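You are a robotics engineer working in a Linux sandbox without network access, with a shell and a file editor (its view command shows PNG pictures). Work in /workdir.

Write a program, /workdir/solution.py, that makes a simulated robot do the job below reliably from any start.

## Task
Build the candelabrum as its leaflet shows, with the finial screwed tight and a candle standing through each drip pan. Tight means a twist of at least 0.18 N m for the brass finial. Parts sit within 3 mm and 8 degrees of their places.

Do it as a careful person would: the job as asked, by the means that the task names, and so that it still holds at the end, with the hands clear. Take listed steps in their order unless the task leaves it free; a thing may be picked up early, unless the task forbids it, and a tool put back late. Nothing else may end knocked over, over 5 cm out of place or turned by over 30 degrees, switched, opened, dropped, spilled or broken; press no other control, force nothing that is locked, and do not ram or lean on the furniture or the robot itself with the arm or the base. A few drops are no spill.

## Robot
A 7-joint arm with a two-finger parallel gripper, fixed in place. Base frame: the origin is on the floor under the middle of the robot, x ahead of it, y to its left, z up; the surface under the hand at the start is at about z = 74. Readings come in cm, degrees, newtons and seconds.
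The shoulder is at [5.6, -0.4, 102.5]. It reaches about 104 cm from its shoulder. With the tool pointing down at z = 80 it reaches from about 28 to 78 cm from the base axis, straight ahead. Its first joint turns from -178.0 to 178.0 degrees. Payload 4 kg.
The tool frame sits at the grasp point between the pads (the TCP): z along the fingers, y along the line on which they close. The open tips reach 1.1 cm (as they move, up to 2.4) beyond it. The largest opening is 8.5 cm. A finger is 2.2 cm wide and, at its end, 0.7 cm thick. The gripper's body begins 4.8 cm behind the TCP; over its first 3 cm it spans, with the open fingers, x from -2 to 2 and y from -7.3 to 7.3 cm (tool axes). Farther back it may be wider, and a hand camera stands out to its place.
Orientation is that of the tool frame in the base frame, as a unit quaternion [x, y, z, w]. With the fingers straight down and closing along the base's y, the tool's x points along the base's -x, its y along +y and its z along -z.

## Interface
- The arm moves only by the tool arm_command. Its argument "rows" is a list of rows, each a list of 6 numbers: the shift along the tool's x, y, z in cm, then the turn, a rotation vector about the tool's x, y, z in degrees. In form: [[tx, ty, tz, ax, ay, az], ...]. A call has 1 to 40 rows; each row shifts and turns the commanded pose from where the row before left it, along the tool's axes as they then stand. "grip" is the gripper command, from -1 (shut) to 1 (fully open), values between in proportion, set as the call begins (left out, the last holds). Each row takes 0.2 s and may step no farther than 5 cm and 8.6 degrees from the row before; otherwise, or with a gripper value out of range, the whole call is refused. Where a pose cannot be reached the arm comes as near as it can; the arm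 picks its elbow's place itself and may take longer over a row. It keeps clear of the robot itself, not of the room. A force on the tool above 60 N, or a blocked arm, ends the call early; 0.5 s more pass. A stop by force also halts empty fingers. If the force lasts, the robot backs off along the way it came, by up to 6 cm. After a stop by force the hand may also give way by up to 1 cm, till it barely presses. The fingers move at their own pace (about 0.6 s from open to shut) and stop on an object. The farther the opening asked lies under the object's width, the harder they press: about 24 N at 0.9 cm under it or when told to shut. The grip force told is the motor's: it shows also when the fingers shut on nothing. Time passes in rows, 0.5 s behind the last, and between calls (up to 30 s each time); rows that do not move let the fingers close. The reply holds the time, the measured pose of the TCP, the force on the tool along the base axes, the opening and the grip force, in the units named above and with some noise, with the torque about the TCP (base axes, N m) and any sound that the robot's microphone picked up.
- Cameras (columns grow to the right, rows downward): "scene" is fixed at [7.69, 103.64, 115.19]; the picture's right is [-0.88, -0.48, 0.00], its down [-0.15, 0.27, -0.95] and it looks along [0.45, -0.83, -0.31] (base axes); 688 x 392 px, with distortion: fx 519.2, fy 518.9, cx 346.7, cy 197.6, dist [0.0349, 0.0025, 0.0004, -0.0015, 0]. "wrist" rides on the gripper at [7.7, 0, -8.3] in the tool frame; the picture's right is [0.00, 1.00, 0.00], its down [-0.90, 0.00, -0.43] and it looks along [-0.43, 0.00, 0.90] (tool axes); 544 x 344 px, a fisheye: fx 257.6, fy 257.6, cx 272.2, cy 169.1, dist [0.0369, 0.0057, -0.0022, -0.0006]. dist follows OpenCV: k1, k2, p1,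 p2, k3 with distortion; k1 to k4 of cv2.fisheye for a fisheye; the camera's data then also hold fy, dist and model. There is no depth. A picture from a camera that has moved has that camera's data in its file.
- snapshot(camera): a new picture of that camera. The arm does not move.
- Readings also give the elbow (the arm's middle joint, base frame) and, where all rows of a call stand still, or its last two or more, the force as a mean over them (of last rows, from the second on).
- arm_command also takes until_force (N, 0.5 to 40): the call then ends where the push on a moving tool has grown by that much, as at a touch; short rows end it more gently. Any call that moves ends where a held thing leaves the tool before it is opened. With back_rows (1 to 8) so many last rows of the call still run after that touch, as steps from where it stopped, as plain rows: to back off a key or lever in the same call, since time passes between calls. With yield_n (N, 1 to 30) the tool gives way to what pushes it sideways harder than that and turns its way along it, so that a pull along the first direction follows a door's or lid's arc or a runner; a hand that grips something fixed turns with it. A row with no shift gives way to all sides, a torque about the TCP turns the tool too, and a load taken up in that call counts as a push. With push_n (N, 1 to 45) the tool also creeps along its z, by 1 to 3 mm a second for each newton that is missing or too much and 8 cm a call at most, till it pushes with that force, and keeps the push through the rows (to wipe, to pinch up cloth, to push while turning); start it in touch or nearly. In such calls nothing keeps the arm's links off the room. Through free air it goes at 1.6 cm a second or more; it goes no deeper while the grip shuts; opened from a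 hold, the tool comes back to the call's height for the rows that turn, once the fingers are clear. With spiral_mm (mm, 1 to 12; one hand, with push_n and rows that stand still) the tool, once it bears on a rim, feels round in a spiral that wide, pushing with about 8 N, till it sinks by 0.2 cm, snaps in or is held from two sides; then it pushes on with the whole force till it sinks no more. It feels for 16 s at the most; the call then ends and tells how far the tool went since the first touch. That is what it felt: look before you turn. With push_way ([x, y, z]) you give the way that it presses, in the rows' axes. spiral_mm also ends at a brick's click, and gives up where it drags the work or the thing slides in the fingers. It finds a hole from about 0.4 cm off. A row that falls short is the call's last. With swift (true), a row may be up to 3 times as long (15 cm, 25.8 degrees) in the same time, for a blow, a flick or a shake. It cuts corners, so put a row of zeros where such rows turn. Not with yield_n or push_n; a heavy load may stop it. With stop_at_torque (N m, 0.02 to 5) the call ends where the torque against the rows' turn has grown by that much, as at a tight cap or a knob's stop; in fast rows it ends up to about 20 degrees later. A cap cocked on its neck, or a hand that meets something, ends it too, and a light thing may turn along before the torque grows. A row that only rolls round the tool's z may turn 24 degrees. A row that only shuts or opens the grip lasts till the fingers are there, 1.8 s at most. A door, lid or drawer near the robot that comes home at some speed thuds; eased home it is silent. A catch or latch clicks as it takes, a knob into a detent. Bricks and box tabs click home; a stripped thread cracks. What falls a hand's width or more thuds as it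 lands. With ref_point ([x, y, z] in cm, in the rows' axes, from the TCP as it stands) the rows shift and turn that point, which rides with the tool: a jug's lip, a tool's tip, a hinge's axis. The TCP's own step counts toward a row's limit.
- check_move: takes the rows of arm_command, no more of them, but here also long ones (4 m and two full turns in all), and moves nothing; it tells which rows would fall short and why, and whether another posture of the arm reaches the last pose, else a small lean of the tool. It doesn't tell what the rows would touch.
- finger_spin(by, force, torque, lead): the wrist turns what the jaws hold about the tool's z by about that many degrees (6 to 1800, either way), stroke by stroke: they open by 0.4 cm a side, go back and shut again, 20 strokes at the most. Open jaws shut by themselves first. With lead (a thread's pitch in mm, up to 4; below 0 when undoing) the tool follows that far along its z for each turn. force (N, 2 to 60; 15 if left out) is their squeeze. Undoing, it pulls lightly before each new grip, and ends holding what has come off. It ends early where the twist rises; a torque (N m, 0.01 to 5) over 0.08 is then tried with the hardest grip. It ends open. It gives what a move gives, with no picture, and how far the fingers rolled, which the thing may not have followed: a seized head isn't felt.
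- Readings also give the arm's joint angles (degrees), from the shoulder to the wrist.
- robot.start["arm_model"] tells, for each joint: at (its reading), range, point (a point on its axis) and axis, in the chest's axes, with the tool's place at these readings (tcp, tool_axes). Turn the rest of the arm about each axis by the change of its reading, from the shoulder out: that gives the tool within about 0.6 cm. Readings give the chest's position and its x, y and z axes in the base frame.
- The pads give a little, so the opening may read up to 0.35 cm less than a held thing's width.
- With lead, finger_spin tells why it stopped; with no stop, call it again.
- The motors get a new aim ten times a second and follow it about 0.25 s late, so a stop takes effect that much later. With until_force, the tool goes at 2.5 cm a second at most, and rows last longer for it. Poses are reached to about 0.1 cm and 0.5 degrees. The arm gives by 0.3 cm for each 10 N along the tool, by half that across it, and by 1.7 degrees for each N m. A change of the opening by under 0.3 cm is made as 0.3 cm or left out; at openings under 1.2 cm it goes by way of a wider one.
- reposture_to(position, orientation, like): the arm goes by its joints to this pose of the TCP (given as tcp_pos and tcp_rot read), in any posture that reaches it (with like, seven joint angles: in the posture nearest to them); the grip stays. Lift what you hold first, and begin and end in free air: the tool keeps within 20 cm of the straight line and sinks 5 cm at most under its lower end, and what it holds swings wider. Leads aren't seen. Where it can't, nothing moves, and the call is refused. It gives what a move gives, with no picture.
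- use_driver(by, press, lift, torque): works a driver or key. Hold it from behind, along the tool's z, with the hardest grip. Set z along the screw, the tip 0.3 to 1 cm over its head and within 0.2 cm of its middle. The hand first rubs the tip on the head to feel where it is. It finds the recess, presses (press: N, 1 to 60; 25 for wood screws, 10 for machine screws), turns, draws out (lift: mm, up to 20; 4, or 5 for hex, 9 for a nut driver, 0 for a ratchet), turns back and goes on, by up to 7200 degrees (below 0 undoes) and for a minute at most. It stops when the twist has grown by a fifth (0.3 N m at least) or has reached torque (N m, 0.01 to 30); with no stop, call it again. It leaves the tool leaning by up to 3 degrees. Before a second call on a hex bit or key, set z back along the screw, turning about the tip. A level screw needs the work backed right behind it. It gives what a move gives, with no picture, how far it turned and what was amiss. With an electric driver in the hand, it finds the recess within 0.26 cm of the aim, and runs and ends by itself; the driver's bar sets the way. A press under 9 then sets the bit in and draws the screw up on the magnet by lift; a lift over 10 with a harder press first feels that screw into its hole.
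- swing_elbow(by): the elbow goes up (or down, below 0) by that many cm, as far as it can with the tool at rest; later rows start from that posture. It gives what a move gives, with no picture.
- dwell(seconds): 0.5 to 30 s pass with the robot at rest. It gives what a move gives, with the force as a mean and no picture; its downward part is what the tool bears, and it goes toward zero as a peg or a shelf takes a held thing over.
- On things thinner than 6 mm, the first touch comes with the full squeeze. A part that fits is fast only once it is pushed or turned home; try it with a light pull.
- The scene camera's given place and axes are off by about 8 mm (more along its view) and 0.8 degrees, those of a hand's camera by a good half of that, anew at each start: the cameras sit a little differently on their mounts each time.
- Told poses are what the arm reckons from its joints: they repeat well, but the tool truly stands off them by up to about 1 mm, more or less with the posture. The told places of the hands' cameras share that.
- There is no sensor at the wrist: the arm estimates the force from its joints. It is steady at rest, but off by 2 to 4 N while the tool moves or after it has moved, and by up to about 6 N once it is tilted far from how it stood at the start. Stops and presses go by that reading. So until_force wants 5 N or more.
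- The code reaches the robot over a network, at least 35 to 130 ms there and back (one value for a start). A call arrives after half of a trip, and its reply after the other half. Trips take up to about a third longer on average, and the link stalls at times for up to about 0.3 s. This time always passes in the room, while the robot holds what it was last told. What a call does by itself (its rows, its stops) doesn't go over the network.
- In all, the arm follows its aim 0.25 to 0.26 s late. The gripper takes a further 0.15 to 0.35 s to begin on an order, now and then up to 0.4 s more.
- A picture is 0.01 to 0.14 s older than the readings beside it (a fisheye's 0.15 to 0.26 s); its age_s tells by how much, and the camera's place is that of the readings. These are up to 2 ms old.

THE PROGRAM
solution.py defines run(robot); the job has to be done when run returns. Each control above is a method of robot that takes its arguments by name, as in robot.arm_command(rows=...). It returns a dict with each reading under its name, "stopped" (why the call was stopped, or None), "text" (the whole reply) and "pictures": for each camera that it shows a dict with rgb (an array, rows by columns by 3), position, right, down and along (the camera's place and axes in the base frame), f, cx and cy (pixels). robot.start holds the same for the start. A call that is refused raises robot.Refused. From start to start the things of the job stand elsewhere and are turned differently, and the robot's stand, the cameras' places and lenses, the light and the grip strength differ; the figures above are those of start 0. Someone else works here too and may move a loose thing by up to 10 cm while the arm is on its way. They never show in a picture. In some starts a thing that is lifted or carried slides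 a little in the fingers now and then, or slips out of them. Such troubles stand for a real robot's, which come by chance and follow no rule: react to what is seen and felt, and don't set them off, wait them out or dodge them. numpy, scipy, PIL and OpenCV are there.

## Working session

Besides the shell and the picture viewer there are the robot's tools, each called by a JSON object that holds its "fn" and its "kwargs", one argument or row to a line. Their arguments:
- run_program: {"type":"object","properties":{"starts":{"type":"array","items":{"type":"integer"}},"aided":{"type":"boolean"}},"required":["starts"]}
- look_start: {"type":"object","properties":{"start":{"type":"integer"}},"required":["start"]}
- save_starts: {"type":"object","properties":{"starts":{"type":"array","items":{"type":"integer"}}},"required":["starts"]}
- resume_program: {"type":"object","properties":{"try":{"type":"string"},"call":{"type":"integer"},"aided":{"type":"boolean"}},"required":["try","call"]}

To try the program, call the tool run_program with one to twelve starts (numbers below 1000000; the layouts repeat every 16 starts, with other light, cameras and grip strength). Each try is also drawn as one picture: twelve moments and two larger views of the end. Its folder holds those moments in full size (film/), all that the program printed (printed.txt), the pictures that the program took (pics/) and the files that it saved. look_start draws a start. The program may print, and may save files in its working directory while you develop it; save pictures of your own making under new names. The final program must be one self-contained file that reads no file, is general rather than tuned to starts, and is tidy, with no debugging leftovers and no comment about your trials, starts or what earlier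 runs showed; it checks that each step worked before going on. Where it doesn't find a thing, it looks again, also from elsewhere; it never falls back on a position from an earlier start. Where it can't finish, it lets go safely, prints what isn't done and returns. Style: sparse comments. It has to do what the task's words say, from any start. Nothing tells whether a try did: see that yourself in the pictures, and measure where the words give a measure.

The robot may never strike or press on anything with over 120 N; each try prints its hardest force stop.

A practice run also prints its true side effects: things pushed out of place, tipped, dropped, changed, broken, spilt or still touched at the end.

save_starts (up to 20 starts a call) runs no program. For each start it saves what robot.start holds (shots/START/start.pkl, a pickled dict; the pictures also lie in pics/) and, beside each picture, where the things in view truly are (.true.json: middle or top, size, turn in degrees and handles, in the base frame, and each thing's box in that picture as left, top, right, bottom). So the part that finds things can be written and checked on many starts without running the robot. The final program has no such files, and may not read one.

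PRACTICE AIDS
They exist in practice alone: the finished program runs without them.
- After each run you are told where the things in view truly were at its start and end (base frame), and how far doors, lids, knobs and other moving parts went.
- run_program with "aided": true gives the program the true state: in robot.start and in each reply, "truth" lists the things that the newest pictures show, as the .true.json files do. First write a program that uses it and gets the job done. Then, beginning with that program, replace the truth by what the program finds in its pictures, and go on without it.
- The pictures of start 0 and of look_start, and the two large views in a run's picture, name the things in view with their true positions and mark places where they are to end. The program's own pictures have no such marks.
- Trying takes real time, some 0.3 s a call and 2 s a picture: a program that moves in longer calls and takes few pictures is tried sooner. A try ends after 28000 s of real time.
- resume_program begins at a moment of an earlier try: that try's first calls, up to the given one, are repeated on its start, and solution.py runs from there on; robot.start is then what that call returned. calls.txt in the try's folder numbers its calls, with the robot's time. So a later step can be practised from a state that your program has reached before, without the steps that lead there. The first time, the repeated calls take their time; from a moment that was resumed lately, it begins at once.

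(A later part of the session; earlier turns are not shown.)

```bash
cd /workdir/src; cat p8_job.py
```

```text
# ---------------------------------------------------------------- deciding what to move

REGRASP = 11.0
PAN_SEAT = shift(CUP, 0, 3.1)


def parking(kind, attitude, spot):
    place = pose((spot - apply(attitude, kind.shape.middle)) * [1, 1, 0]) @ attitude
    return Goal(kind, raised(place, TABLE - apply(place, kind.hull)[:, 2].min()))


def parkings(thing, spot):
    """Ways to put a part down at a spot: upright or so that it turns over, on its side, and as it is turned now."""
    kind = thing.kind
    if kind is ARM:
        turning, lying = [turn(x=20), turn(x=-20)], ARM_SIDES
    else:
        turning = [np.eye(4)] * (kind is not CANDLE)
        lying = [turn(y=72) if kind is PAN else settled(kind, turn(y=90))]
    present = [pose(axes=thing.pose[:3, :3])] * (kind is ARM or 15 < thing.tilt < 165)
    return [[parking(kind, turn(z=yaw) @ attitude, spot) for attitude in attitudes
             for yaw in range(0, 360, 360 if attitude[2, 2] > 0.99 else 30)] for attitudes in (turning, lying, present)]


class Foresight(Stock):
    def from_base(self, thing):
        return np.linalg.norm((thing.centre - self.base.centre)[:2])

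    def choose(self, goals):
        """The next move towards filling the goals, which are all of one kind."""
        kind = goals[0].kind
        things = [thing for thing in self.things if thing.kind is kind]
        if not things or self.lacking(BASE):
            raise Trouble(f'the {(BASE if things else kind).name} was not found')
        urgent = self.threatened(goals) if kind is ARM else []
        plans = (self.cheapest([thing], goals) if thing.kind is kind else self.detour(self.planner(thing), thing, [])[1] for thing in urgent)
        plan = next(filter(None, plans), None) or self.cheapest(things, goals) or self.clearing(things)
        if not plan:
            raise Trouble(f'there is no way to grasp the {kind.name}')
        return plan

    def threatened(self, goals):
        """The loose parts that could hardly be taken up once the goals are filled."""
        later = [Thing(ARM, goal.place) for goal in goals]
        later += [Thing(PAN, arm.pose @ PAN_SEAT) for arm in [*later, *self.base.riders] if arm.kind is ARM]
        near = [thing for thing in self.things if thing.kind not in (*FIXTURES, CANDLE) and self.from_base(thing) < 25]
        plans = [self.planner(thing, later).best(thing) for thing in near]
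        return [thing for thing, plan in zip(near, plans) if not plan or plan.cost > 6]

    def clearing(self, things):
        """A plan that takes away a loose part next to one of the things."""
        near = [(np.linalg.norm(other.centre - thing.centre), other) for thing in things for other in self.others(thing)]
        plans = (self.detour(self.planner(other), other, [])[1] for distance, other in sorted(near, key=cost_of)
                 if distance < 12 and other.kind not in FIXTURES)
        return next(filter(None, plans), None)

    def cheapest(self, things, goals):
        """A plan for one of the things: first a better lie for any that needs one, else straight to a goal."""
        notes = {}
        planners = [self.planner(thing, notes=notes) for thing in things]
        plans = [[planner.best(thing, goal) for goal in goals] for thing, planner in zip(things, planners)]
        costs = np.array([[plan.cost if plan else 99 for plan in row] for row in plans])
        pairs = list(zip(*linear_sum_assignment(np.minimum(costs, REGRASP + costs / 50))))
        for i, j in pairs:
            if costs[i, j] > REGRASP:
                cost, plan = self.detour(planners[i], things[i], goals if costs[i].min() > REGRASP else [goals[j]])
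                if cost < costs[i, j]:
                    return plan
        direct = [plans[i][j] for i, j in pairs if plans[i][j]] or [plan for row in plans for plan in row if plan]
        return min(direct, key=lambda plan: plan.cost + min(self.from_base(plan.thing), 30) / 4, default=None)

    def detour(self, planner, thing, goals):
        """The best plan that puts a part down elsewhere, with its cost all the way to a goal."""
        kind = thing.kind
        if not planner.best(thing):
            return np.inf, None

        @functools.cache
        def lying_at(parked):
            return Thing(kind, parking(kind, settled(kind, parked.place), apply(parked.place, kind.shape.middle)).place)

        @functools.cache
        def onward(parked, last=False):
            plans = (planner.best(lying_at(parked), goal) for goal in (turning if last else goals or [None]))
            return min((plan.cost + (onward(plan.goal) + 2 if last else 0) for plan in plans if plan), default=np.inf)

        for spot in self.free_spots(planner, thing.centre):
            turning, lying, present = parkings(thing, spot)
            orders = (lying, turning, present) if kind is ARM else (turning, lying, present)
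            for last, targets in itertools.product((False, True), orders):
                plans = list(filter(None, (planner.best(thing, goal) for goal in targets)))
                options = [(plan.cost + onward(plan.goal, last) + 2, plan) for plan in plans[::1 + last]]
                if any(np.isfinite(cost) for cost, _ in options):
                    return min(options, key=cost_of)
        return np.inf, None


# ---------------------------------------------------------------- handling parts

SLIDE = np.array([0.35, 0.35, 5.0, 5.0])


class Handling(Foresight):
    misheld = False

    def holding(self):
        return abs(self.hand.opening - self.handle.width) < 0.6 and self.hand.reading['grasp_force'] > 8

    def fit_in_hand(self, view, hold):
        twin = Thing(self.held.kind, view.tool @ hold)
        axes = axes_from(twin.pose[:3, :3] @ self.handle.frame[:3, 2], view.tool[:3, 1])
        twin.allow([0.04, 0.025, 0.025, 0.4, 0.2, 1.0], axes, apply(twin.pose, self.handle.centre))
        fit([twin], [view], self.things)
        twin.quality = quality(twin)
        return twin

    def slid(self, slides):
        """The holds after slides: two shifts along the pads, a swivel between them and a roll, each in units of SLIDE."""
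        centre, axis = apply(self.grasped, self.handle.centre), self.grasped[:3, :3] @ self.handle.frame[:3, 2]
        aside, along, swivel, roll = (slides * SLIDE).T[..., None]
        turns = Rotation.from_rotvec(swivel * [0, 1, 0], degrees=True)
        turns = turns * Rotation.from_rotvec(roll * axis * bool(self.held.kind.fold), degrees=True)
        moves = np.tile(np.eye(4), (len(slides), 1, 1))
        moves[:, :3, :3], moves[:, :3, 3] = turns.as_matrix(), centre - turns.apply(centre) + aside * [1, 0, 0] + along * [0, 0, 1]
        return moves @ self.grasped

    def likely_slides(self, view, scope):
        """The slides that best bring the held part's outline onto edges."""
        edges = Edges(Thing(self.held.kind, view.tool @ self.grasped), view, self.members(), 2)
        layers = np.dstack([view.rgb.astype(np.float32), view.material(self.held.kind.sheen)])
        rng = np.random.default_rng(0)
        slides = 1.2 * scope * rng.normal(size=(1, 4000, 4))
        for blur, step in ((2.0, 0.25), (1.2, 0.15), (0.7, 0.08), (0.7, 0.04), (0.7, 0)):
            places = view.tool @ self.slid(slides.reshape(-1, 4))
            pixels = view.project(edges.local @ places[:, :3, :3].transpose(0, 2, 1) + places[:, None, :3, 3])
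            soft = cv2.GaussianBlur(layers, (0, 0), blur)
            inner, outer = (sample(soft, pixels + side * (0.5 + blur) * edges.across) for side in (-1, 1))
            slope = np.linalg.norm((inner - outer)[..., :3], axis=-1) / np.sqrt((inner + outer)[..., :3].mean(-1) / 2 + 20)
            merit = (np.minimum(slope / 4, 1) ** 0.7 * np.maximum(1 + 1.5 * (inner - outer)[..., 3] * edges.rim, 0.3)).sum(1)
            merit = np.log(merit + 0.1).reshape(slides.shape[:2]) - 0.015 * ((slides / scope) ** 2).sum(-1)
            if blur == 2.0:
                best = slides[0, np.argsort(-merit[0])[:150]]
                best = np.array([slide for k, slide in enumerate(best) if (np.linalg.norm(best[:k] - slide, axis=1) > 0.6).all()][:10])
            else:
                best = slides[np.arange(len(slides)), merit.argmax(1)]
            slides = best[:, None] + step * rng.normal(size=(len(best), 100, 4)) * (np.arange(100) > 0)[:, None]
        return best

    def refit_held(self, view):
        """Finds how the part sits in the fingers: as it was taken, unless it clearly shows to have slid."""
        load, view.load = view.load, None
        steady = self.fit_in_hand(view, self.grasped)
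        options = [(steady.quality + 0.07, steady)]
        for scope, enough in ((np.ones(4), 0.85), (np.array([1.5, 1.5, 5, 1.5]), 0.42)):
            if max(options, key=cost_of)[0] < enough:
                slides = self.likely_slides(view, scope)
                for slide, hold in zip(slides, self.slid(slides)):
                    twin = self.fit_in_hand(view, hold)
                    options.append((twin.quality - min(0.012 * slide @ slide, 0.12), twin))
        best, view.load = max(options, key=cost_of)[1], load
        if best.quality > 0.25:
            self.hold = inverse(view.tool) @ best.pose
            self.held.pose = load.pose = best.pose
        return best.quality

    def pick(self, plan):
        hand, thing = self.hand, plan.thing
        planned, others = thing.pose, self.others(thing)

        def grasp(back=0.0):
            return thing.pose @ inverse(plan.hold) @ shift(z=-back)

        self.shunned.append(grasp())
        self.travel([self.planner().above(grasp(plan.back), plan.opening), grasp(plan.back), grasp()])
        hand.grip(plan.opening)
        high = self.watch()
        refit(thing, [high], others, 0.2, (3, 2))
        self.go(grasp(plan.back))
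        self.way_out = [grasp(plan.back)]
        self.go(grasp(5.0), 1.5)
        if refit(thing, [high, self.watch()], others, 0.3, (5, 3, 2)) < POOR or gap(planned, thing.pose)[0] > 1.5:
            self.forget(thing)
            raise Trouble(f'the {thing.kind.name} does not lie as it seemed to', [thing.centre])
        self.go(grasp(3.5), 1.0)
        if hand.move(grasp(), 0.4, until_force=9) and gap(hand.tool, grasp())[0] > 0.35:
            self.forget(thing)
            raise Trouble(f'the fingers met something on their way to the {thing.kind.name}', [thing.centre])
        hand.grip(0)
        self.things, self.held, self.handle, self.hold = others, thing, plan.handle, inverse(hand.tool) @ thing.pose
        self.hold[1, 3] -= apply(self.hold, plan.handle.centre)[1]
        self.grasped = self.hold
        if not self.holding():
            self.held = None
            hand.grip(plan.opening)
            raise Trouble(f'the fingers missed the {thing.kind.name}', [thing.centre])
        self.way_out, self.shunned, self.misheld = lift_path(hand.tool, plan.lift, plan.back)[1:], [], False
        self.withdraw()

    def aim(self, goal, height, near):
        """The tool pose that holds the part so high over its place, turned as little from near as its symmetry allows."""
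        place = goal.place
        spin = bearing((inverse(place) @ near)[:3, 0])
        if goal.kind.fold:
            spin = round(spin * goal.kind.fold / 360) * 360 / goal.kind.fold
        return goal.raised(place @ turn(z=spin), height) @ inverse(self.hold)

    def height_over(self, goal):
        return (self.hand.tool @ self.hold)[2, 3] - goal.place[2, 3]

    def vantage(self, goal, near):
        """A pose beside the way in from which the camera sees past the part to its place."""
        if not goal.host:
            return self.aim(goal, 3, near)
        planner, opening = self.planner(), self.hand.opening
        entry = self.aim(goal, goal.slide + 1.8, near)
        mouth = goal.place[:3, 3] + UP * goal.slide * (goal.kind is not ARM)
        rim = np.vstack([circle(*mouth, 2.0, 8), circle(*mouth - 2 * UP, 2.0, 8)])
        options = [(9.0, entry)]
        for way in [0 * UP] + [out * heading(a) for out in (3, 5.5, 8) for a in range(0, 360, 30)]:
            tool = pose(way) @ entry
            view = self.view.moved_to(tool)
            unseen = ~view.lens.covers(view.project(rim), 25) | view.hidden(rim, [Thing(goal.kind, tool @ self.hold)])
            options.append((6 * unseen.mean() + np.linalg.norm(way) / 8 + np.linalg.norm(view.eye - mouth) / 10, tool))
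        for _, tool in sorted(options, key=cost_of):
            high = planner.above(tool, opening, self.load)
            if planner.space.along([high, tool, entry], opening, self.load[0]) > 0.8 and planner.reaches(high, tool, entry):
                return tool
        return entry

    def refit_base(self, views):
        refit(self.base, views, self.others(self.base), 0.2, (4, 2.5, 2))
        self.base.quality = max(self.base.quality, GOOD)

    def sight(self, goal):
        """Looks at the part in the fingers and at its place."""
        view = self.look()
        if not self.holding():
            raise Trouble(f'the {goal.kind.name} left the fingers')
        if self.refit_held(view) < 0.25 and goal.host:
            self.misheld = True
            raise Trouble(f'the {goal.kind.name} does not show clearly in the fingers')
        leads = self.check([view])
        if leads:
            raise Trouble('something is no longer where it was', leads)
        if goal.host:
            self.refit_base([view])
        if goal.host not in (None, self.base):
            fit([goal.host.allow([0.04, 0.04, 0.01, 0.1, 0.1, 1.0], about=goal.host.pose[:3, 3])], [view], self.things, (4, 2.5, 2))

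    def settle(self, target):
        for _ in range(3):
            self.go(target, 1.0)
            distance, angle = gap(self.hand.tool, target)
            if distance < 0.035 and angle < 0.2:
                break

    def lower(self, goal):
        """Slides the part straight down till it bears on something."""
        hand = self.hand
        home = goal.raised(hand.tool, -self.height_over(goal))
        for height, pace in ((goal.slide - 3, 0.1), (1.0, 0.4), (-0.8, 0.08)):
            for _ in range(2):
                before = self.height_over(goal)
                if height > -0.8 and not 0.9 < height < before:
                    break
                stopped = hand.move(goal.raised(home, height), pace, until_force=7 if pace < 0.2 else 9)
                if not self.holding():
                    raise Trouble(f'the {goal.kind.name} left the fingers')
                if not stopped:
                    break
                if pace < 0.2 or before - self.height_over(goal) < 0.3:
                    return
                pace = 0.15

    def rock(self, goal):
        """Frees a part that has stuck on its way down."""
        tool = self.hand.tool
        foot = apply(tool @ self.hold, (0, 0, -1.0 * (goal.kind is ARM)))
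        sway, twist = 3.0 if goal.kind is ARM else 2.0, 7.0 if goal.kind is HUB else 2.0
        self.hand.press([spun(tool, np.sin(t / 2) ** 0.5 * np.array([sway * np.cos(3 * t), sway * np.sin(3 * t), twist * np.sin(2 * t)]), foot)
                         for t in np.linspace(0, 2 * np.pi - 1e-9, 40)], 5 if goal.kind is ARM else 7)

    def grope(self, goal):
        """Feels round for the hole. An arm would swivel if it were dragged, so it is tried in steps."""
        hand, tool = self.hand, self.hand.tool
        if goal.kind is not ARM:
            return hand.press([tool] * 5, spiral_mm=4)
        clear = goal.raised(tool, PEG + 0.4 - self.height_over(goal))
        for a in (0, 180, 60, 240, 120, 300):
            hand.move(goal.raised(hand.tool, clear[2, 3] - hand.tool[2, 3]), 0.4)
            self.settle(pose(0.35 * heading(a)) @ clear)
            self.lower(goal)
            if self.height_over(goal) < PEG - 0.8:
                break

    def coax(self, goal, attempt):
        """Helps on a part that has stopped short."""
        if goal.last_bit < self.height_over(goal) < goal.slide - 0.2 and not goal.screwed:
            self.urge(goal, self.rock)
        if self.height_over(goal) > max(goal.last_bit, goal.slide - 0.8 if goal.kind is ARM else 0) and (attempt or goal.kind is not ARM):
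            self.urge(goal, self.grope)
        if goal.last_bit < self.height_over(goal) < goal.slide - 0.8:
            self.urge(goal, self.rock)

    def urge(self, goal, means):
        before = self.height_over(goal)
        means(goal)
        if goal.last_bit < self.height_over(goal) < before - 0.3:
            self.hand.move(goal.raised(self.hand.tool, 0.15))
            self.lower(goal)

    def at_home(self, goal):
        """Whether the held part is as far down as it should be, and not beside its place or askew."""
        place = inverse(goal.place) @ self.hand.tool @ self.hold
        return -0.7 < place[2, 3] < goal.last_bit and np.hypot(*place[:2, 3]) < 0.9 and angle_between(place[:3, 2], UP) < 15

    def put(self, goal, near):
        planner, hand, hold = self.planner(), self.hand, self.hold
        vantage = self.vantage(goal, near)
        high = planner.above(vantage, hand.opening, self.load)
        self.travel([high, vantage, self.aim(goal, goal.slide, near), self.aim(goal, 0, near)])
        self.sight(goal)
        for attempt in range(2):
            if gap(hold, self.hold)[0] > 2.5 or gap(hold, self.hold)[1] > 14:
                self.misheld = attempt > 0
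                raise Trouble(f'the {goal.kind.name} has slid in the fingers')
            vantage = self.vantage(goal, near)
            if attempt or gap(hand.tool, vantage)[0] > 1.5:
                self.go(vantage, 1.5)
                self.sight(goal)
            self.go(self.aim(goal, goal.slide + 1.8, near), 1.0)
            self.settle(self.aim(goal, goal.slide + 0.6, near))
            self.way_out = [self.aim(goal, goal.slide + 1.8, near)]
            self.lower(goal)
            if not goal.host:
                return
            self.coax(goal, attempt)
            felt, felt_hold = self.at_home(goal), self.hold
            clearly = self.refit_held(self.look()) > GOOD
            if self.at_home(goal) and (felt or clearly):
                return
            if felt and not clearly and goal.kind is not ARM:
                self.hold = felt_hold
                return
            self.way_out.insert(0, goal.raised(hand.tool, max(self.way_out[0][2, 3] - 1.2 - hand.tool[2, 3], 0)))
            self.withdraw()
        self.misheld = True
        raise Trouble(f'the {goal.kind.name} does not go home')

    def let_go(self):
        thing, hand = self.held, self.hand
        thing.pose = hand.tool @ self.hold
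        hand.grip(self.handle.width + 1.2)
        self.held = None
        self.way_out = [hand.tool @ shift(z=-5)]
        return thing

    def destination(self, goals):
        """The goal that the held part can best be brought to, else a place on the table, and its pose there."""
        planner, thing = self.planner(), self.held
        spots = ([goal for goal in sum(parkings(thing, spot), [])] for spot in self.free_spots(planner, thing.centre))
        for targets in itertools.chain([goals], spots):
            options = [(*planner.placing(goal, self.handle.width, self.hold, self.hand.joints), goal) for goal in targets]
            cost, near, goal = min(options, key=cost_of, default=(np.inf, None, None))
            if np.isfinite(cost):
                return goal, near
        raise Trouble(f'there is no place to put the {thing.kind.name} down')


# ---------------------------------------------------------------- the job

TWIST, PITCH = 0.28, 1.25
SAG = spun(np.eye(4), (0, 2, 0), (0, 0, -PEG / 2))


class Job(Handling):
    tight = False

    def steps(self):
        base = self.base
        yield [Goal(STEM, shift(z=4.4), 15.0, 1.0, base)]
        yield [Goal(HUB, shift(z=11.0), 8.4, 0.8, base)]
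        hub = next(rider for rider in base.riders if rider.kind is HUB)
        yield [Goal(ARM, turn(z=a) @ shift(SOCKET, 0, 3.2), PEG, 0.3, hub) for a in (0, 90, 180, 270)]
        yield [Goal(CROWN, shift(z=14.25), 5.15, 1.0, base)]
        yield [Goal(FINIAL, shift(z=18.25), 1.2, 1.0, base)]
        arms = [rider for rider in base.riders if rider.kind is ARM]
        yield [Goal(PAN, PAN_SEAT, 0.7, 0.3, arm) for arm in arms]
        yield [Goal(CANDLE, shift(CUP, 0, 1.65), 3.6, 1.0, arm) for arm in arms]

    def rider_at(self, goal):
        return next((rider for rider in self.base.riders if rider.kind is goal.kind and gap(rider.pose, goal.place)[0] < 1.5), None)

    def open_goals(self):
        """What is left of the first step that is not done."""
        left = ([goal for goal in goals if not self.rider_at(goal) or goal.screwed and not self.tight] for goals in self.steps())
        return next(filter(None, left), [])

    def seen_at(self, goal, views):
        """How much too high a part shows at a goal, or None if the views do not show it there."""
        others = [member for member in self.members() if member is not self.rider_at(goal)]
        others = [Thing(member.kind, member.pose) for member in others]
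        rest = goal.place @ SAG if goal.kind is ARM else goal.place
        parts = [Thing(goal.kind, raised(rest, height)) for height in (0, 0.7)]
        for part in parts:
            fit([part.allow([0.04, 0.04, 0.08, 0.5, 0.5, 1.0], about=part.pose[:3, 3])], views, others, (5, 4, 2.5, 2))
            part.quality = quality(part)
        part = parts[1] if parts[1].quality > parts[0].quality + 0.1 else parts[0]
        aside = np.linalg.norm((part.pose - rest)[:2, 3])
        return part.pose[2, 3] - rest[2, 3] if part.quality > 0.36 and aside < 0.3 and part.tilt < 7 else None

    def seated(self, goal, views):
        """Whether the views show a part at the goal; if so it counts as built in from now on."""
        self.refit_base(views)
        height = self.seen_at(goal, views)
        there = height is not None and -0.5 < height < (1.3 if goal.screwed else 0.3)
        rider = self.rider_at(goal)
        if rider and not there:
            self.base.riders.remove(rider)
        if there and not rider:
            self.base.riders.append(Thing(goal.kind, goal.place @ SAG if goal.kind is ARM else goal.place))
        return there

    def spin(self, by, torque):
        """Turns the finial between the fingers; tells whether the twist rose as high as asked."""
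        stopped = self.hand.do('finger_spin', by=by, force=15, torque=torque, lead=PITCH)
        self.held, self.way_out = None, [self.hand.tool @ shift(z=-5)]
        return bool(stopped) and 'torque asked' in stopped

    def screw(self, goal):
        """Spins the finial down its thread till it is tight."""
        for turns in range(9):
            torque = TWIST if turns < 6 else 0.75 * TWIST
            firm = self.spin(1080, torque)
            if firm:
                # The twist is read with some noise, so the finial gets a firmer pull and must then hold the twist again.
                self.spin(120, 1.5 * TWIST)
                firm = self.spin(90, torque)
            view = self.look()
            self.refit_base([view])
            height = self.seen_at(goal, [view])
            if height is None:
                raise Trouble('the finial does not show on the rod', [goal.place[:3, 3]])
            if firm and height < 0.35:
                self.tight = self.seated(goal, [view])
                return
            if firm or turns > 2 and height > 0.7:
                break
        self.unscrew(goal)

    def unscrew(self, goal):
        """Takes off a finial that has bound or will not take."""
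        hand = self.hand
        for _ in range(3):
            hand.do('finger_spin', by=-1080, force=30, lead=-PITCH)
            if hand.reading['grasp_force'] > 8:
                break
        hand.grip(0)
        self.handle, self.way_out = HANDLES[FINIAL][0], [hand.tool @ shift(z=-5)]
        if hand.move(hand.tool @ shift(z=-1.5), 0.1, until_force=7) or not self.holding():
            hand.grip(self.handle.width + 1.6)
        else:
            self.base.riders = [rider for rider in self.base.riders if rider.kind is not FINIAL]
            self.held = Thing(FINIAL, hand.tool @ self.hold)
        raise Trouble('the finial does not screw down', [goal.place[:3, 3]])

    def return_to_finial(self, goal):
        hand, handle = self.hand, HANDLES[FINIAL][0]
        hold = inverse(handle.frame @ handle.styles[len(LEANS) // 2, 0, 0])
        cost, place = self.planner(self.rider_at(goal)).placing(goal, handle.width, hold, hand.joints)
        if not np.isfinite(cost):
            raise Trouble('the finial cannot be reached from above')
        self.hold = self.grasped = hold
        self.travel([self.planner().above(self.aim(goal, 6, place), 4.4), self.aim(goal, 6, place), self.aim(goal, 0, place)])
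        hand.grip(handle.width + 1.6)
        self.go(self.aim(goal, 6, place))
        view = self.watch()
        self.refit_base([view])
        height = self.seen_at(goal, [view])
        if height is None:
            raise Trouble('the finial does not show on the rod', [goal.place[:3, 3]])
        self.way_out = [self.aim(goal, 6, place)]
        self.settle(self.aim(goal, 3.5, place))
        self.go(self.aim(goal, max(height, 0), place), 0.4, until_force=9)

    def advance(self, goals):
        """Makes one move with one part."""
        if not self.held and self.rider_at(goals[0]):
            self.return_to_finial(goals[0])
            return self.screw(goals[0])
        if self.held:
            goals = [goal for goal in goals if goal.kind is self.held.kind and not (self.handle.spare or self.misheld)]
        else:
            plan = self.choose(goals)
            self.pick(plan)
            goals = [plan.goal]
        goal, near = self.destination(goals)
        self.put(goal, near)
        if goal.screwed:
            return self.screw(goal)
        thing = self.let_go()
        self.withdraw()
        view = self.look()
        if not goal.host and refit(thing, [view], self.things, 0.4) > GOOD:
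            self.things.append(thing)
        elif not goal.host:
            self.take_stock([thing.centre])
        elif not self.seated(goal, [view]):
            raise Trouble(f'the {goal.kind.name} does not sit right', [goal.place[:3, 3]])

    def recover(self, trouble, setbacks):
        """Finds out how things stand after a step has failed for so many times in a row."""
        leads = trouble.leads
        if self.held and not self.holding():
            leads.insert(0, self.hand.tool[:3, 3] * [1, 1, 0] + (TABLE + 2) * UP)
            self.held = None
        self.withdraw()
        goals = [goal for goal in self.open_goals() if self.lacking(goal.kind) or self.rider_at(goal)]
        if goals and not self.lacking(BASE) and any(np.linalg.norm((lead - self.base.centre)[:2]) < 16 for lead in leads):
            views = self.views_of(apply(self.base.pose, (0, 0, 14)))
            leads += self.check(views)
            for goal in goals * (not self.lacking(BASE)):
                self.seated(goal, views)
        if setbacks % 3 == 2 and not leads:
            leads = self.survey(4 * setbacks % 26 - 13)
        self.take_stock(leads)

    def inspect(self):
        """Looks the finished piece over; a part that is not in its place counts as loose again."""
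        views = self.views_of(apply(self.base.pose, (0, 0, 14)))
        leads = self.check(views)
        if not leads:
            leads = [goal.place[:3, 3] for goals in self.steps() for goal in goals
                     if goal.kind in (PAN, CANDLE) and not self.seated(goal, views)]
        if leads:
            raise Trouble('the finished piece does not look right', leads)

    def build(self):
        moves, setbacks, trouble = collections.Counter(), 0, Trouble('nothing has been seen yet')
        while True:
            moves[len(self.base.riders)] += 1
            if moves[len(self.base.riders)] > 24:
                raise trouble or Trouble('no move leads further')
            try:
                if trouble:
                    self.recover(trouble, setbacks)
                    trouble = None
                elif self.open_goals():
                    self.advance(self.open_goals())
                    setbacks = 0
                else:
                    return self.inspect()
            except Trouble as setback:
                trouble, setbacks = setback, setbacks + 1

    def retire(self):
        """Puts down what is held, as gently as still can be, and takes the hand away."""
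        for _ in range(3):
            try:
                if self.held and self.holding():
                    self.advance([])
                return self.rise(self.planner())
            except Trouble:
                continue


def run(robot):
    job = Job(robot)
    try:
        job.build()
    except Trouble as trouble:
        job.retire()
        missing = [f'{KIT[kind] - count} {kind.name}' for kind in KIT if kind not in FIXTURES
                   for count in [sum(rider.kind is kind for rider in job.base.riders)] if count < KIT[kind]]
        print(f'Not finished, as {trouble}. Not in place: {", ".join(missing) or "nothing"}. Finial tight: {job.tight}.')
```

```bash
cd /workdir/src; cat p1_geometry.py p2_parts.py
```

```text
"""Builds the candelabrum: looks with the hand camera, fits models of the parts, plans each grasp and seats it by feel."""
import collections
import copy
import functools
import itertools
import os

os.environ.setdefault('OPENBLAS_NUM_THREADS', '1')

import cv2
import numpy as np
from scipy import ndimage
from scipy.interpolate import CubicSpline
from scipy.optimize import linear_sum_assignment
from scipy.spatial import ConvexHull, cKDTree
from scipy.spatial.transform import Rotation

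cv2.setNumThreads(1)
UP = np.array([0.0, 0.0, 1.0])


class Trouble(Exception):
    """A step did not work; the leads are places to look at before trying again."""

    def __init__(self, message, leads=()):
        super().__init__(message)
        self.leads = list(leads)


class Refusal(Trouble):
    """The robot declined a move and stands where it stood."""


# ---------------------------------------------------------------- poses

def unit(v):
    v = np.asarray(v, float)
    return v / (np.linalg.norm(v, axis=-1, keepdims=True) + 1e-12)


def pose(at=(0, 0, 0), axes=np.eye(3)):
    T = np.eye(4)
    T[:3, :3], T[:3, 3] = axes, at
    return T


def turn(x=0.0, y=0.0, z=0.0):
    return pose(axes=Rotation.from_rotvec([x, y, z], degrees=True).as_matrix())


def shift(x=0.0, y=0.0, z=0.0):
    return pose((x, y, z))


def inverse(T):
    return np.linalg.inv(T)


def apply(T, points):
    return np.asarray(points, float) @ T[:3, :3].T + T[:3, 3]


def axes_from(z, x):
    z = unit(z)
    x = unit(np.asarray(x, float) - z * np.dot(x, z))
    return np.column_stack([x, np.cross(z, x), z])


def heading(degrees):
    return np.array([np.cos(np.radians(degrees)), np.sin(np.radians(degrees)), 0.0])


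def bearing(v):
    return float(np.degrees(np.arctan2(v[1], v[0])))


def angle_between(a, b):
    return float(np.degrees(np.arccos(np.clip(unit(a) @ unit(b), -1, 1))))


def rotation_between(A, B):
    return Rotation.from_matrix(B[:3, :3] @ A[:3, :3].T).as_rotvec(degrees=True)


def gap(A, B):
    return float(np.linalg.norm(A[:3, 3] - B[:3, 3])), float(np.linalg.norm(rotation_between(A, B)))


def blend(A, B, t):
    spin = turn(*(t * rotation_between(A, B)))
    return pose(A[:3, 3] + t * (B[:3, 3] - A[:3, 3]), spin[:3, :3] @ A[:3, :3])


def spun(T, rotation, about):
    return pose(about) @ turn(*rotation) @ pose(-np.asarray(about, float)) @ T


def raised(T, height):
    return shift(z=height) @ T


# ---------------------------------------------------------------- meshes

def loft(rings, closed=False):
    rings = np.asarray(rings, float)
    count, n = rings.shape[:2]
    faces = []
    for i in range(count if closed else count - 1):
        for j in range(n):
            a, b = i * n + j, i * n + (j + 1) % n
            c, d = (i + 1) % count * n + (j + 1) % n, (i + 1) % count * n + j
            faces += [(a, b, c), (a, c, d)]
    if not closed:
        last = (count - 1) * n
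        for j in range(1, n - 1):
            faces += [(0, j + 1, j), (last, last + j, last + j + 1)]
    return rings.reshape(-1, 3), np.array(faces)


def lathe(profile, sides=32, closed=False, at=np.eye(4)):
    a = (np.arange(sides) + 0.5) * 2 * np.pi / sides
    grow = 2 ** 0.5 if sides == 4 else np.pi / sides / np.sin(np.pi / sides)
    rings = [np.c_[r * grow * np.cos(a), r * grow * np.sin(a), np.full(sides, z)] for r, z in profile]
    return loft(apply(at, rings), closed)


def block(low, high, at=np.eye(4)):
    (x0, y0, z0), (x1, y1, z1) = low, high
    return loft(apply(at, [[(x0, y0, z), (x1, y0, z), (x1, y1, z), (x0, y1, z)] for z in (z0, z1)]))


def pipe(path, radius, sides=12):
    a = np.arange(sides)[:, None] * 2 * np.pi / sides
    side = np.array([0.0, 1.0, 0.0])
    along = unit(np.gradient(path, axis=0))
    return loft([p + radius * (np.cos(a) * side + np.sin(a) * np.cross(t, side)) for p, t in zip(path, along)])


def square(x, y, z, half):
    return np.array([(x - half, y - half, z), (x + half, y - half, z), (x + half, y + half, z), (x - half, y + half, z)])


def circle(x, y, z, radius, sides=24):
    return np.array([heading(a) * radius + (x, y, z) for a in np.arange(sides) * 360 / sides])


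class Shape:
    """A mesh with its edges; marks are (loop, facing) pairs for the mouths of holes."""

    def __init__(self, pieces, marks=(), crease=40):
        starts = np.cumsum([0] + [len(v) for v, _ in pieces])
        self.vertices = np.vstack([v for v, _ in pieces])
        self.corners = self.vertices[np.vstack([f + s for (_, f), s in zip(pieces, starts)])]
        a, b, c = self.corners.transpose(1, 0, 2)
        self.normals = unit(np.cross(b - a, c - a))
        self.areas = np.linalg.norm(np.cross(b - a, c - a), axis=1) / 2
        shared = {}
        for k, face in enumerate(np.vstack([f + s for (_, f), s in zip(pieces, starts)])):
            for i in range(3):
                shared.setdefault(tuple(sorted((face[i], face[i - 1]))), []).append(k)
        ends = [self.vertices[list(edge)] for edge in shared]
        sides = [self.normals[faces] for faces in shared.values()]
        sharp = [n @ m < np.cos(np.radians(crease)) for n, m in sides]
        for loop, facing in marks:
            ends += [np.array([loop[i - 1], loop[i]]) for i in range(len(loop))]
            sides += [np.array([facing, facing], float)] * len(loop)
            sharp += [True] * len(loop)
        self.ends, self.sides, self.sharp = np.array(ends), np.array(sides), np.array(sharp)
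        self.middle = (self.vertices.min(0) + self.vertices.max(0)) / 2
        self.radius = np.linalg.norm(self.vertices - self.middle, axis=1).max()

    def skin(self, spacing):
        rng = np.random.default_rng(0)
        count = int(self.areas.sum() / spacing ** 2 * 8) + 1
        faces = rng.choice(len(self.areas), count, p=self.areas / self.areas.sum())
        points = np.einsum('nk,nkd->nd', rng.dirichlet([0.6] * 3, count), self.corners[faces])
        points = np.vstack([self.vertices, points])
        return points[np.unique(np.floor(points / spacing).astype(int), axis=0, return_index=True)[1]]

    def depth(self, eye, rays):
        """How far along each ray from eye the first face lies, in units of the ray."""
        corners = self.corners - eye
        offset = np.einsum('nd,nd->n', corners[:, 0], self.normals)
        facing = offset < -1e-9
        result = np.full(len(rays), np.inf)
        aim = self.middle - eye
        near = np.linalg.norm(np.cross(unit(rays), aim), axis=1) <= self.radius
        if facing.any() and near.any():
            a, b, c = corners[facing].transpose(1, 0, 2)
            d = rays[near]
            hit = (d @ np.cross(a, b).T <= 0) & (d @ np.cross(b, c).T <= 0) & (d @ np.cross(c, a).T <= 0)
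            slope = np.minimum(d @ self.normals[facing].T, -1e-12)
            result[near] = np.where(hit, offset[facing] / slope, np.inf).min(1)
        return result

    def outline(self, eye, spacing):
        """Points on the edges that may show from eye: place, direction, outward normal, whether on the silhouette."""
        middle = self.ends.mean(1)
        sight = unit(eye - middle)
        facing = np.einsum('nkd,nd->nk', self.sides, sight)
        rim = (facing[:, 0] > 0) != (facing[:, 1] > 0)
        span = self.ends[:, 1] - self.ends[:, 0]
        seen = np.linalg.norm(np.cross(span, sight), axis=1)
        use = (rim | self.sharp & (facing.min(1) > 0.15)) & (seen > np.minimum(0.4 * np.linalg.norm(span, axis=1), 0.2))
        index = np.flatnonzero(use)
        if not len(index):
            return np.zeros((0, 3)), np.zeros((0, 3)), np.zeros((0, 3)), np.zeros(0, bool)
        total = np.cumsum(seen[index])
        marks = np.arange(spacing / 2, total[-1], spacing)
        which = np.searchsorted(total, marks)
        edge = index[which]
        t = 1 - (total[which] - marks) / seen[edge]
        points = self.ends[edge, 0] + span[edge] * t[:, None]
        return points, unit(span[edge]), unit(self.sides[edge].sum(1)), rim[edge]


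# ---------------------------------------------------------------- the parts

TABLE = 74.0
CUP, SOCKET, PEG = 8.2, 1.95, 2.33


def spread(points, count):
    """So many of the points, each as far as can be from those before it."""
    chosen, distance = [], np.linalg.norm(points - points.mean(0), axis=1)
    for _ in range(count):
        chosen.append(points[np.argmax(distance)])
        distance = np.minimum(distance if len(chosen) > 1 else np.inf, np.linalg.norm(points - chosen[-1], axis=1))
    return np.array(chosen)


class Kind:
    """A sort of part, modelled upright. Fold is its symmetry about its axis, 0 for round; rests are the tilts it can lie at."""

    def __init__(self, name, material, shape, anchor, fold=0, painted=None):
        self.name, self.material, self.shape, self.fold = name, material, shape, fold
        self.anchor, self.sheen = np.array(anchor, float), material.replace('brass', 'gleaming brass')
        self.skin = shape.skin(0.45 if shape.radius < 8 else 0.7)
        self.probes = spread(self.skin if painted is None else self.skin[painted(self.skin)], 64)
        self.landmarks = spread(self.skin, 24)
        self.hull = shape.vertices[ConvexHull(shape.vertices).vertices]
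        volumes = np.linalg.det(shape.corners)
        self.balance = volumes @ shape.corners.sum(1) / 4 / volumes.sum()
        tilts = np.arange(-1, 182)
        ups = np.c_[-np.sin(np.radians(tilts)), np.zeros(len(tilts)), np.cos(np.radians(tilts))]
        height = ((self.balance - self.hull) @ ups.T).max(0)
        self.rests = tilts[1:-1][(height == ndimage.minimum_filter1d(height, 9))[1:-1]]


def arm_shape():
    bends = [(0.4, 0.66), (1.3, 1.0), (2.3, 0.7), (3.3, -0.07), (4.3, -0.98), (5.3, -1.44), (6.3, -1.49), (7.25, -1.11),
             (7.97, -0.28), (8.15, 0.7)]
    path = CubicSpline(np.linspace(0, 1, 10), [(x, 0, z) for x, z in bends])
    return Shape([lathe([(0.26, -PEG), (0.4, 0.25 - PEG), (0.4, 0.01)], 4),
                  block((-0.55, -0.55, 0), (0.55, 0.55, 1.4)),
                  pipe(path(np.linspace(0, 1, 22)), 0.435),
                  lathe([(0.75, 0.55), (1.44, 1.16), (1.44, 3.8), (1.21, 3.8), (1.21, 1.6)], at=shift(CUP))], crease=60)


def bead_shape(profile, bore, crease=30):
    return Shape([lathe(profile)], [(circle(0, 0, profile[-1][1], bore), UP), (circle(0, 0, 0, bore), -UP)], crease)


BASE = Kind('marble base', 'marble', Shape([
    block((-6.25, -6.25, 0), (6.25, 6.25, 2.78)),
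    lathe([(4.17, 2.78), (4.17, 3.1), (2.63, 3.23), (1.85, 4.3)], 40),
    lathe([(0.41, 4.3), (0.41, 17.2), (0.24, 17.83)], 4),
    lathe([(0.3, 17.83), (0.3, 19.29), (0.19, 19.4)], 12)], crease=60),
    (0, 0, 2.0), 4, lambda p: np.hypot(p[:, 0], p[:, 1]) > 5.5)
STEM = Kind('stem', 'blue', bead_shape(
    [(1.75, 0), (1.7, 0.1), (1.2, 1.13), (2.46, 3.4), (2.46, 4.95), (1.56, 6.13), (1.37, 6.6)], 0.6), (0, 0, 3.9))
HUB = Kind('hub', 'brass', Shape(
    [lathe([(2.9, 0), (2.9, 3.2)], 48)],
    [(square(*heading(a)[:2] * SOCKET, 3.2, 0.42), UP) for a in (0, 90, 180, 270)]
    + [(square(0, 0, 3.2, 0.42), UP), (square(0, 0, 0, 0.42), -UP)]), (0, 0, 1.6), 4)
ARM = Kind('arm', 'brass', arm_shape(), (CUP, 0, 2.3), 1)
CROWN = Kind('crown', 'blue', bead_shape([(1.15, 0), (1.15, 1.75), (2.56, 2.2), (2.56, 3.05), (1.0, 4)], 0.58), (0, 0, 2.6))
FINIAL = Kind('finial', 'brass', Shape(
    [lathe([(0.9, 0), (0.9, 0.42), (0.72, 0.6), (1.05, 0.95), (1.31, 1.3), (1.4, 1.7), (1.4, 2.45), (1.09, 3.3), (0.45, 4.05), (0.03, 4.4)], 24)],
    [(circle(0, 0, 0, 0.3, 12), -UP)], 80), (0, 0, 2.1))
PAN = Kind('drip pan', 'glass', Shape(
    [lathe([(1.8, 0), (1.8, 0.8), (2.77, 1.25), (2.77, 2.1), (2.62, 2.1), (2.62, 1.4), (1.15, 1.0), (1.15, 0.7), (1.6, 0.7), (1.6, 0)],
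           closed=True)], crease=95), (0, 0, 1.2))
CANDLE = Kind('candle', 'wax', Shape(
    [lathe([(0.87, 0), (1.03, 0.2), (1.03, 9.7), (0.8, 10.47), (0.14, 10.6)], 24)], crease=80), (0, 0, 6.0))
RACK = Kind('rack', 'teak', Shape(
    [block((-2.55, -11.5, 0), (18.45, 11.5, 0.75)), block((-1.92, -11, 0.75), (1.92, 11, 3.3)),
     block((15.27, -11, 0.75), (17.65, 11, 3.95))], [(square(16.47, y, 3.95, 0.42), UP) for y in (-9, -3, 3, 9)]), (8, 0, 1.0), 1)
RACK.skin = RACK.skin[cKDTree(np.c_[[0] * 4, [-9, -3, 3, 9]]).query(RACK.skin[:, :2])[0] > 1.55]
RACK.skin = RACK.skin[cKDTree(np.c_[[16.47] * 4, [-9, -3, 3, 9]]).query(RACK.skin[:, :2])[0] > 1.05]
FIXTURES = (BASE, RACK)
ARM_SIDES = [pose(axes=axes_from((0.09, side, 0.085), (1, 0, 0)).T) for side in (1, -1)]


def settled(kind, place):
    """The attitude that a part takes on a level top when let go in the given one."""
    if kind is ARM:
        side = ARM_SIDES[int(place[2, 1] < 0)]
        return turn(z=bearing(place[:3, 0]) - bearing(side[:3, 0])) @ side
    rest = kind.rests[np.argmin(np.abs(kind.rests - angle_between(place[:3, 2], UP)))]
    if rest in (0, 180):
        return pose(axes=axes_from(UP * np.sign(place[2, 2]), place[:3, 0] + 1e-6))
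    return turn(z=bearing(place[:3, 2])) @ turn(y=rest)


class Thing:
    """One part in the room. Leeway tells how far its pose may be wrong: three shifts and three turns."""

    def __init__(self, kind, place=np.eye(4)):
        self.kind, self.shape, self.pose = kind, kind.shape, place
        self.riders = []
        self.matches, self.quality = [], 0.0
        self.allow()

    def allow(self, leeway=(1, 1, 1, 10, 10, 10), axes=np.eye(3), about=None):
        self.leeway, self.leeway_axes = np.array(leeway, float), axes
        self.hinge = self.kind.anchor if about is None else apply(inverse(self.pose), about)
        return self

    @property
    def pivot(self):
        return apply(self.pose, self.hinge)

    @property
    def centre(self):
        return apply(self.pose, self.kind.anchor)

    @property
    def tilt(self):
        return angle_between(self.pose[:3, 2], UP)

    @property
    def bottom(self):
        return apply(self.pose, self.kind.hull)[:, 2].min()

    @property
    def group(self):
        return [self, *self.riders]

    def put(self, place):
        move = place @ inverse(self.pose)
        for rider in self.riders:
            rider.pose = move @ rider.pose
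        self.pose = place

    def copy(self, place):
        twin = Thing(self.kind, self.pose)
        twin.riders = [Thing(rider.kind, rider.pose) for rider in self.riders]
        twin.put(place)
        return twin


# ---------------------------------------------------------------- the hand's bulk

def tip_reach(opening):
    return np.sqrt(5.71 ** 2 - (opening / 2 - 0.49) ** 2) - 3.2


def finger_boxes(opening):
    """Corners of the boxes that hold the finger on the tool's +y side."""
    side, tip = opening / 2, tip_reach(opening)
    return [((-1.12, side, tip - 1.3), (1.12, side + 0.8, tip)),
            ((-1.12, side, tip - 3.9), (1.12, side + 1.45, tip - 1.3)),
            ((-2.05, side - 0.1, tip - 6.0), (2.05, side + 3.2, tip - 3.7)),
            ((-2.05, 0.0, -7.8), (2.05, max(side + 3.2, 6.2), -4.7)),
            ((-2.05, max(side - 2.2, min(side, 0.95)), -4.7), (2.05, side + 3.2, max(tip - 5.3, -4.6)))]


@functools.lru_cache(64)
def finger_screen(opening):
    return Shape([block(low, high, turn(z=a)) for low, high in finger_boxes(opening) for a in (0, 180)])
```

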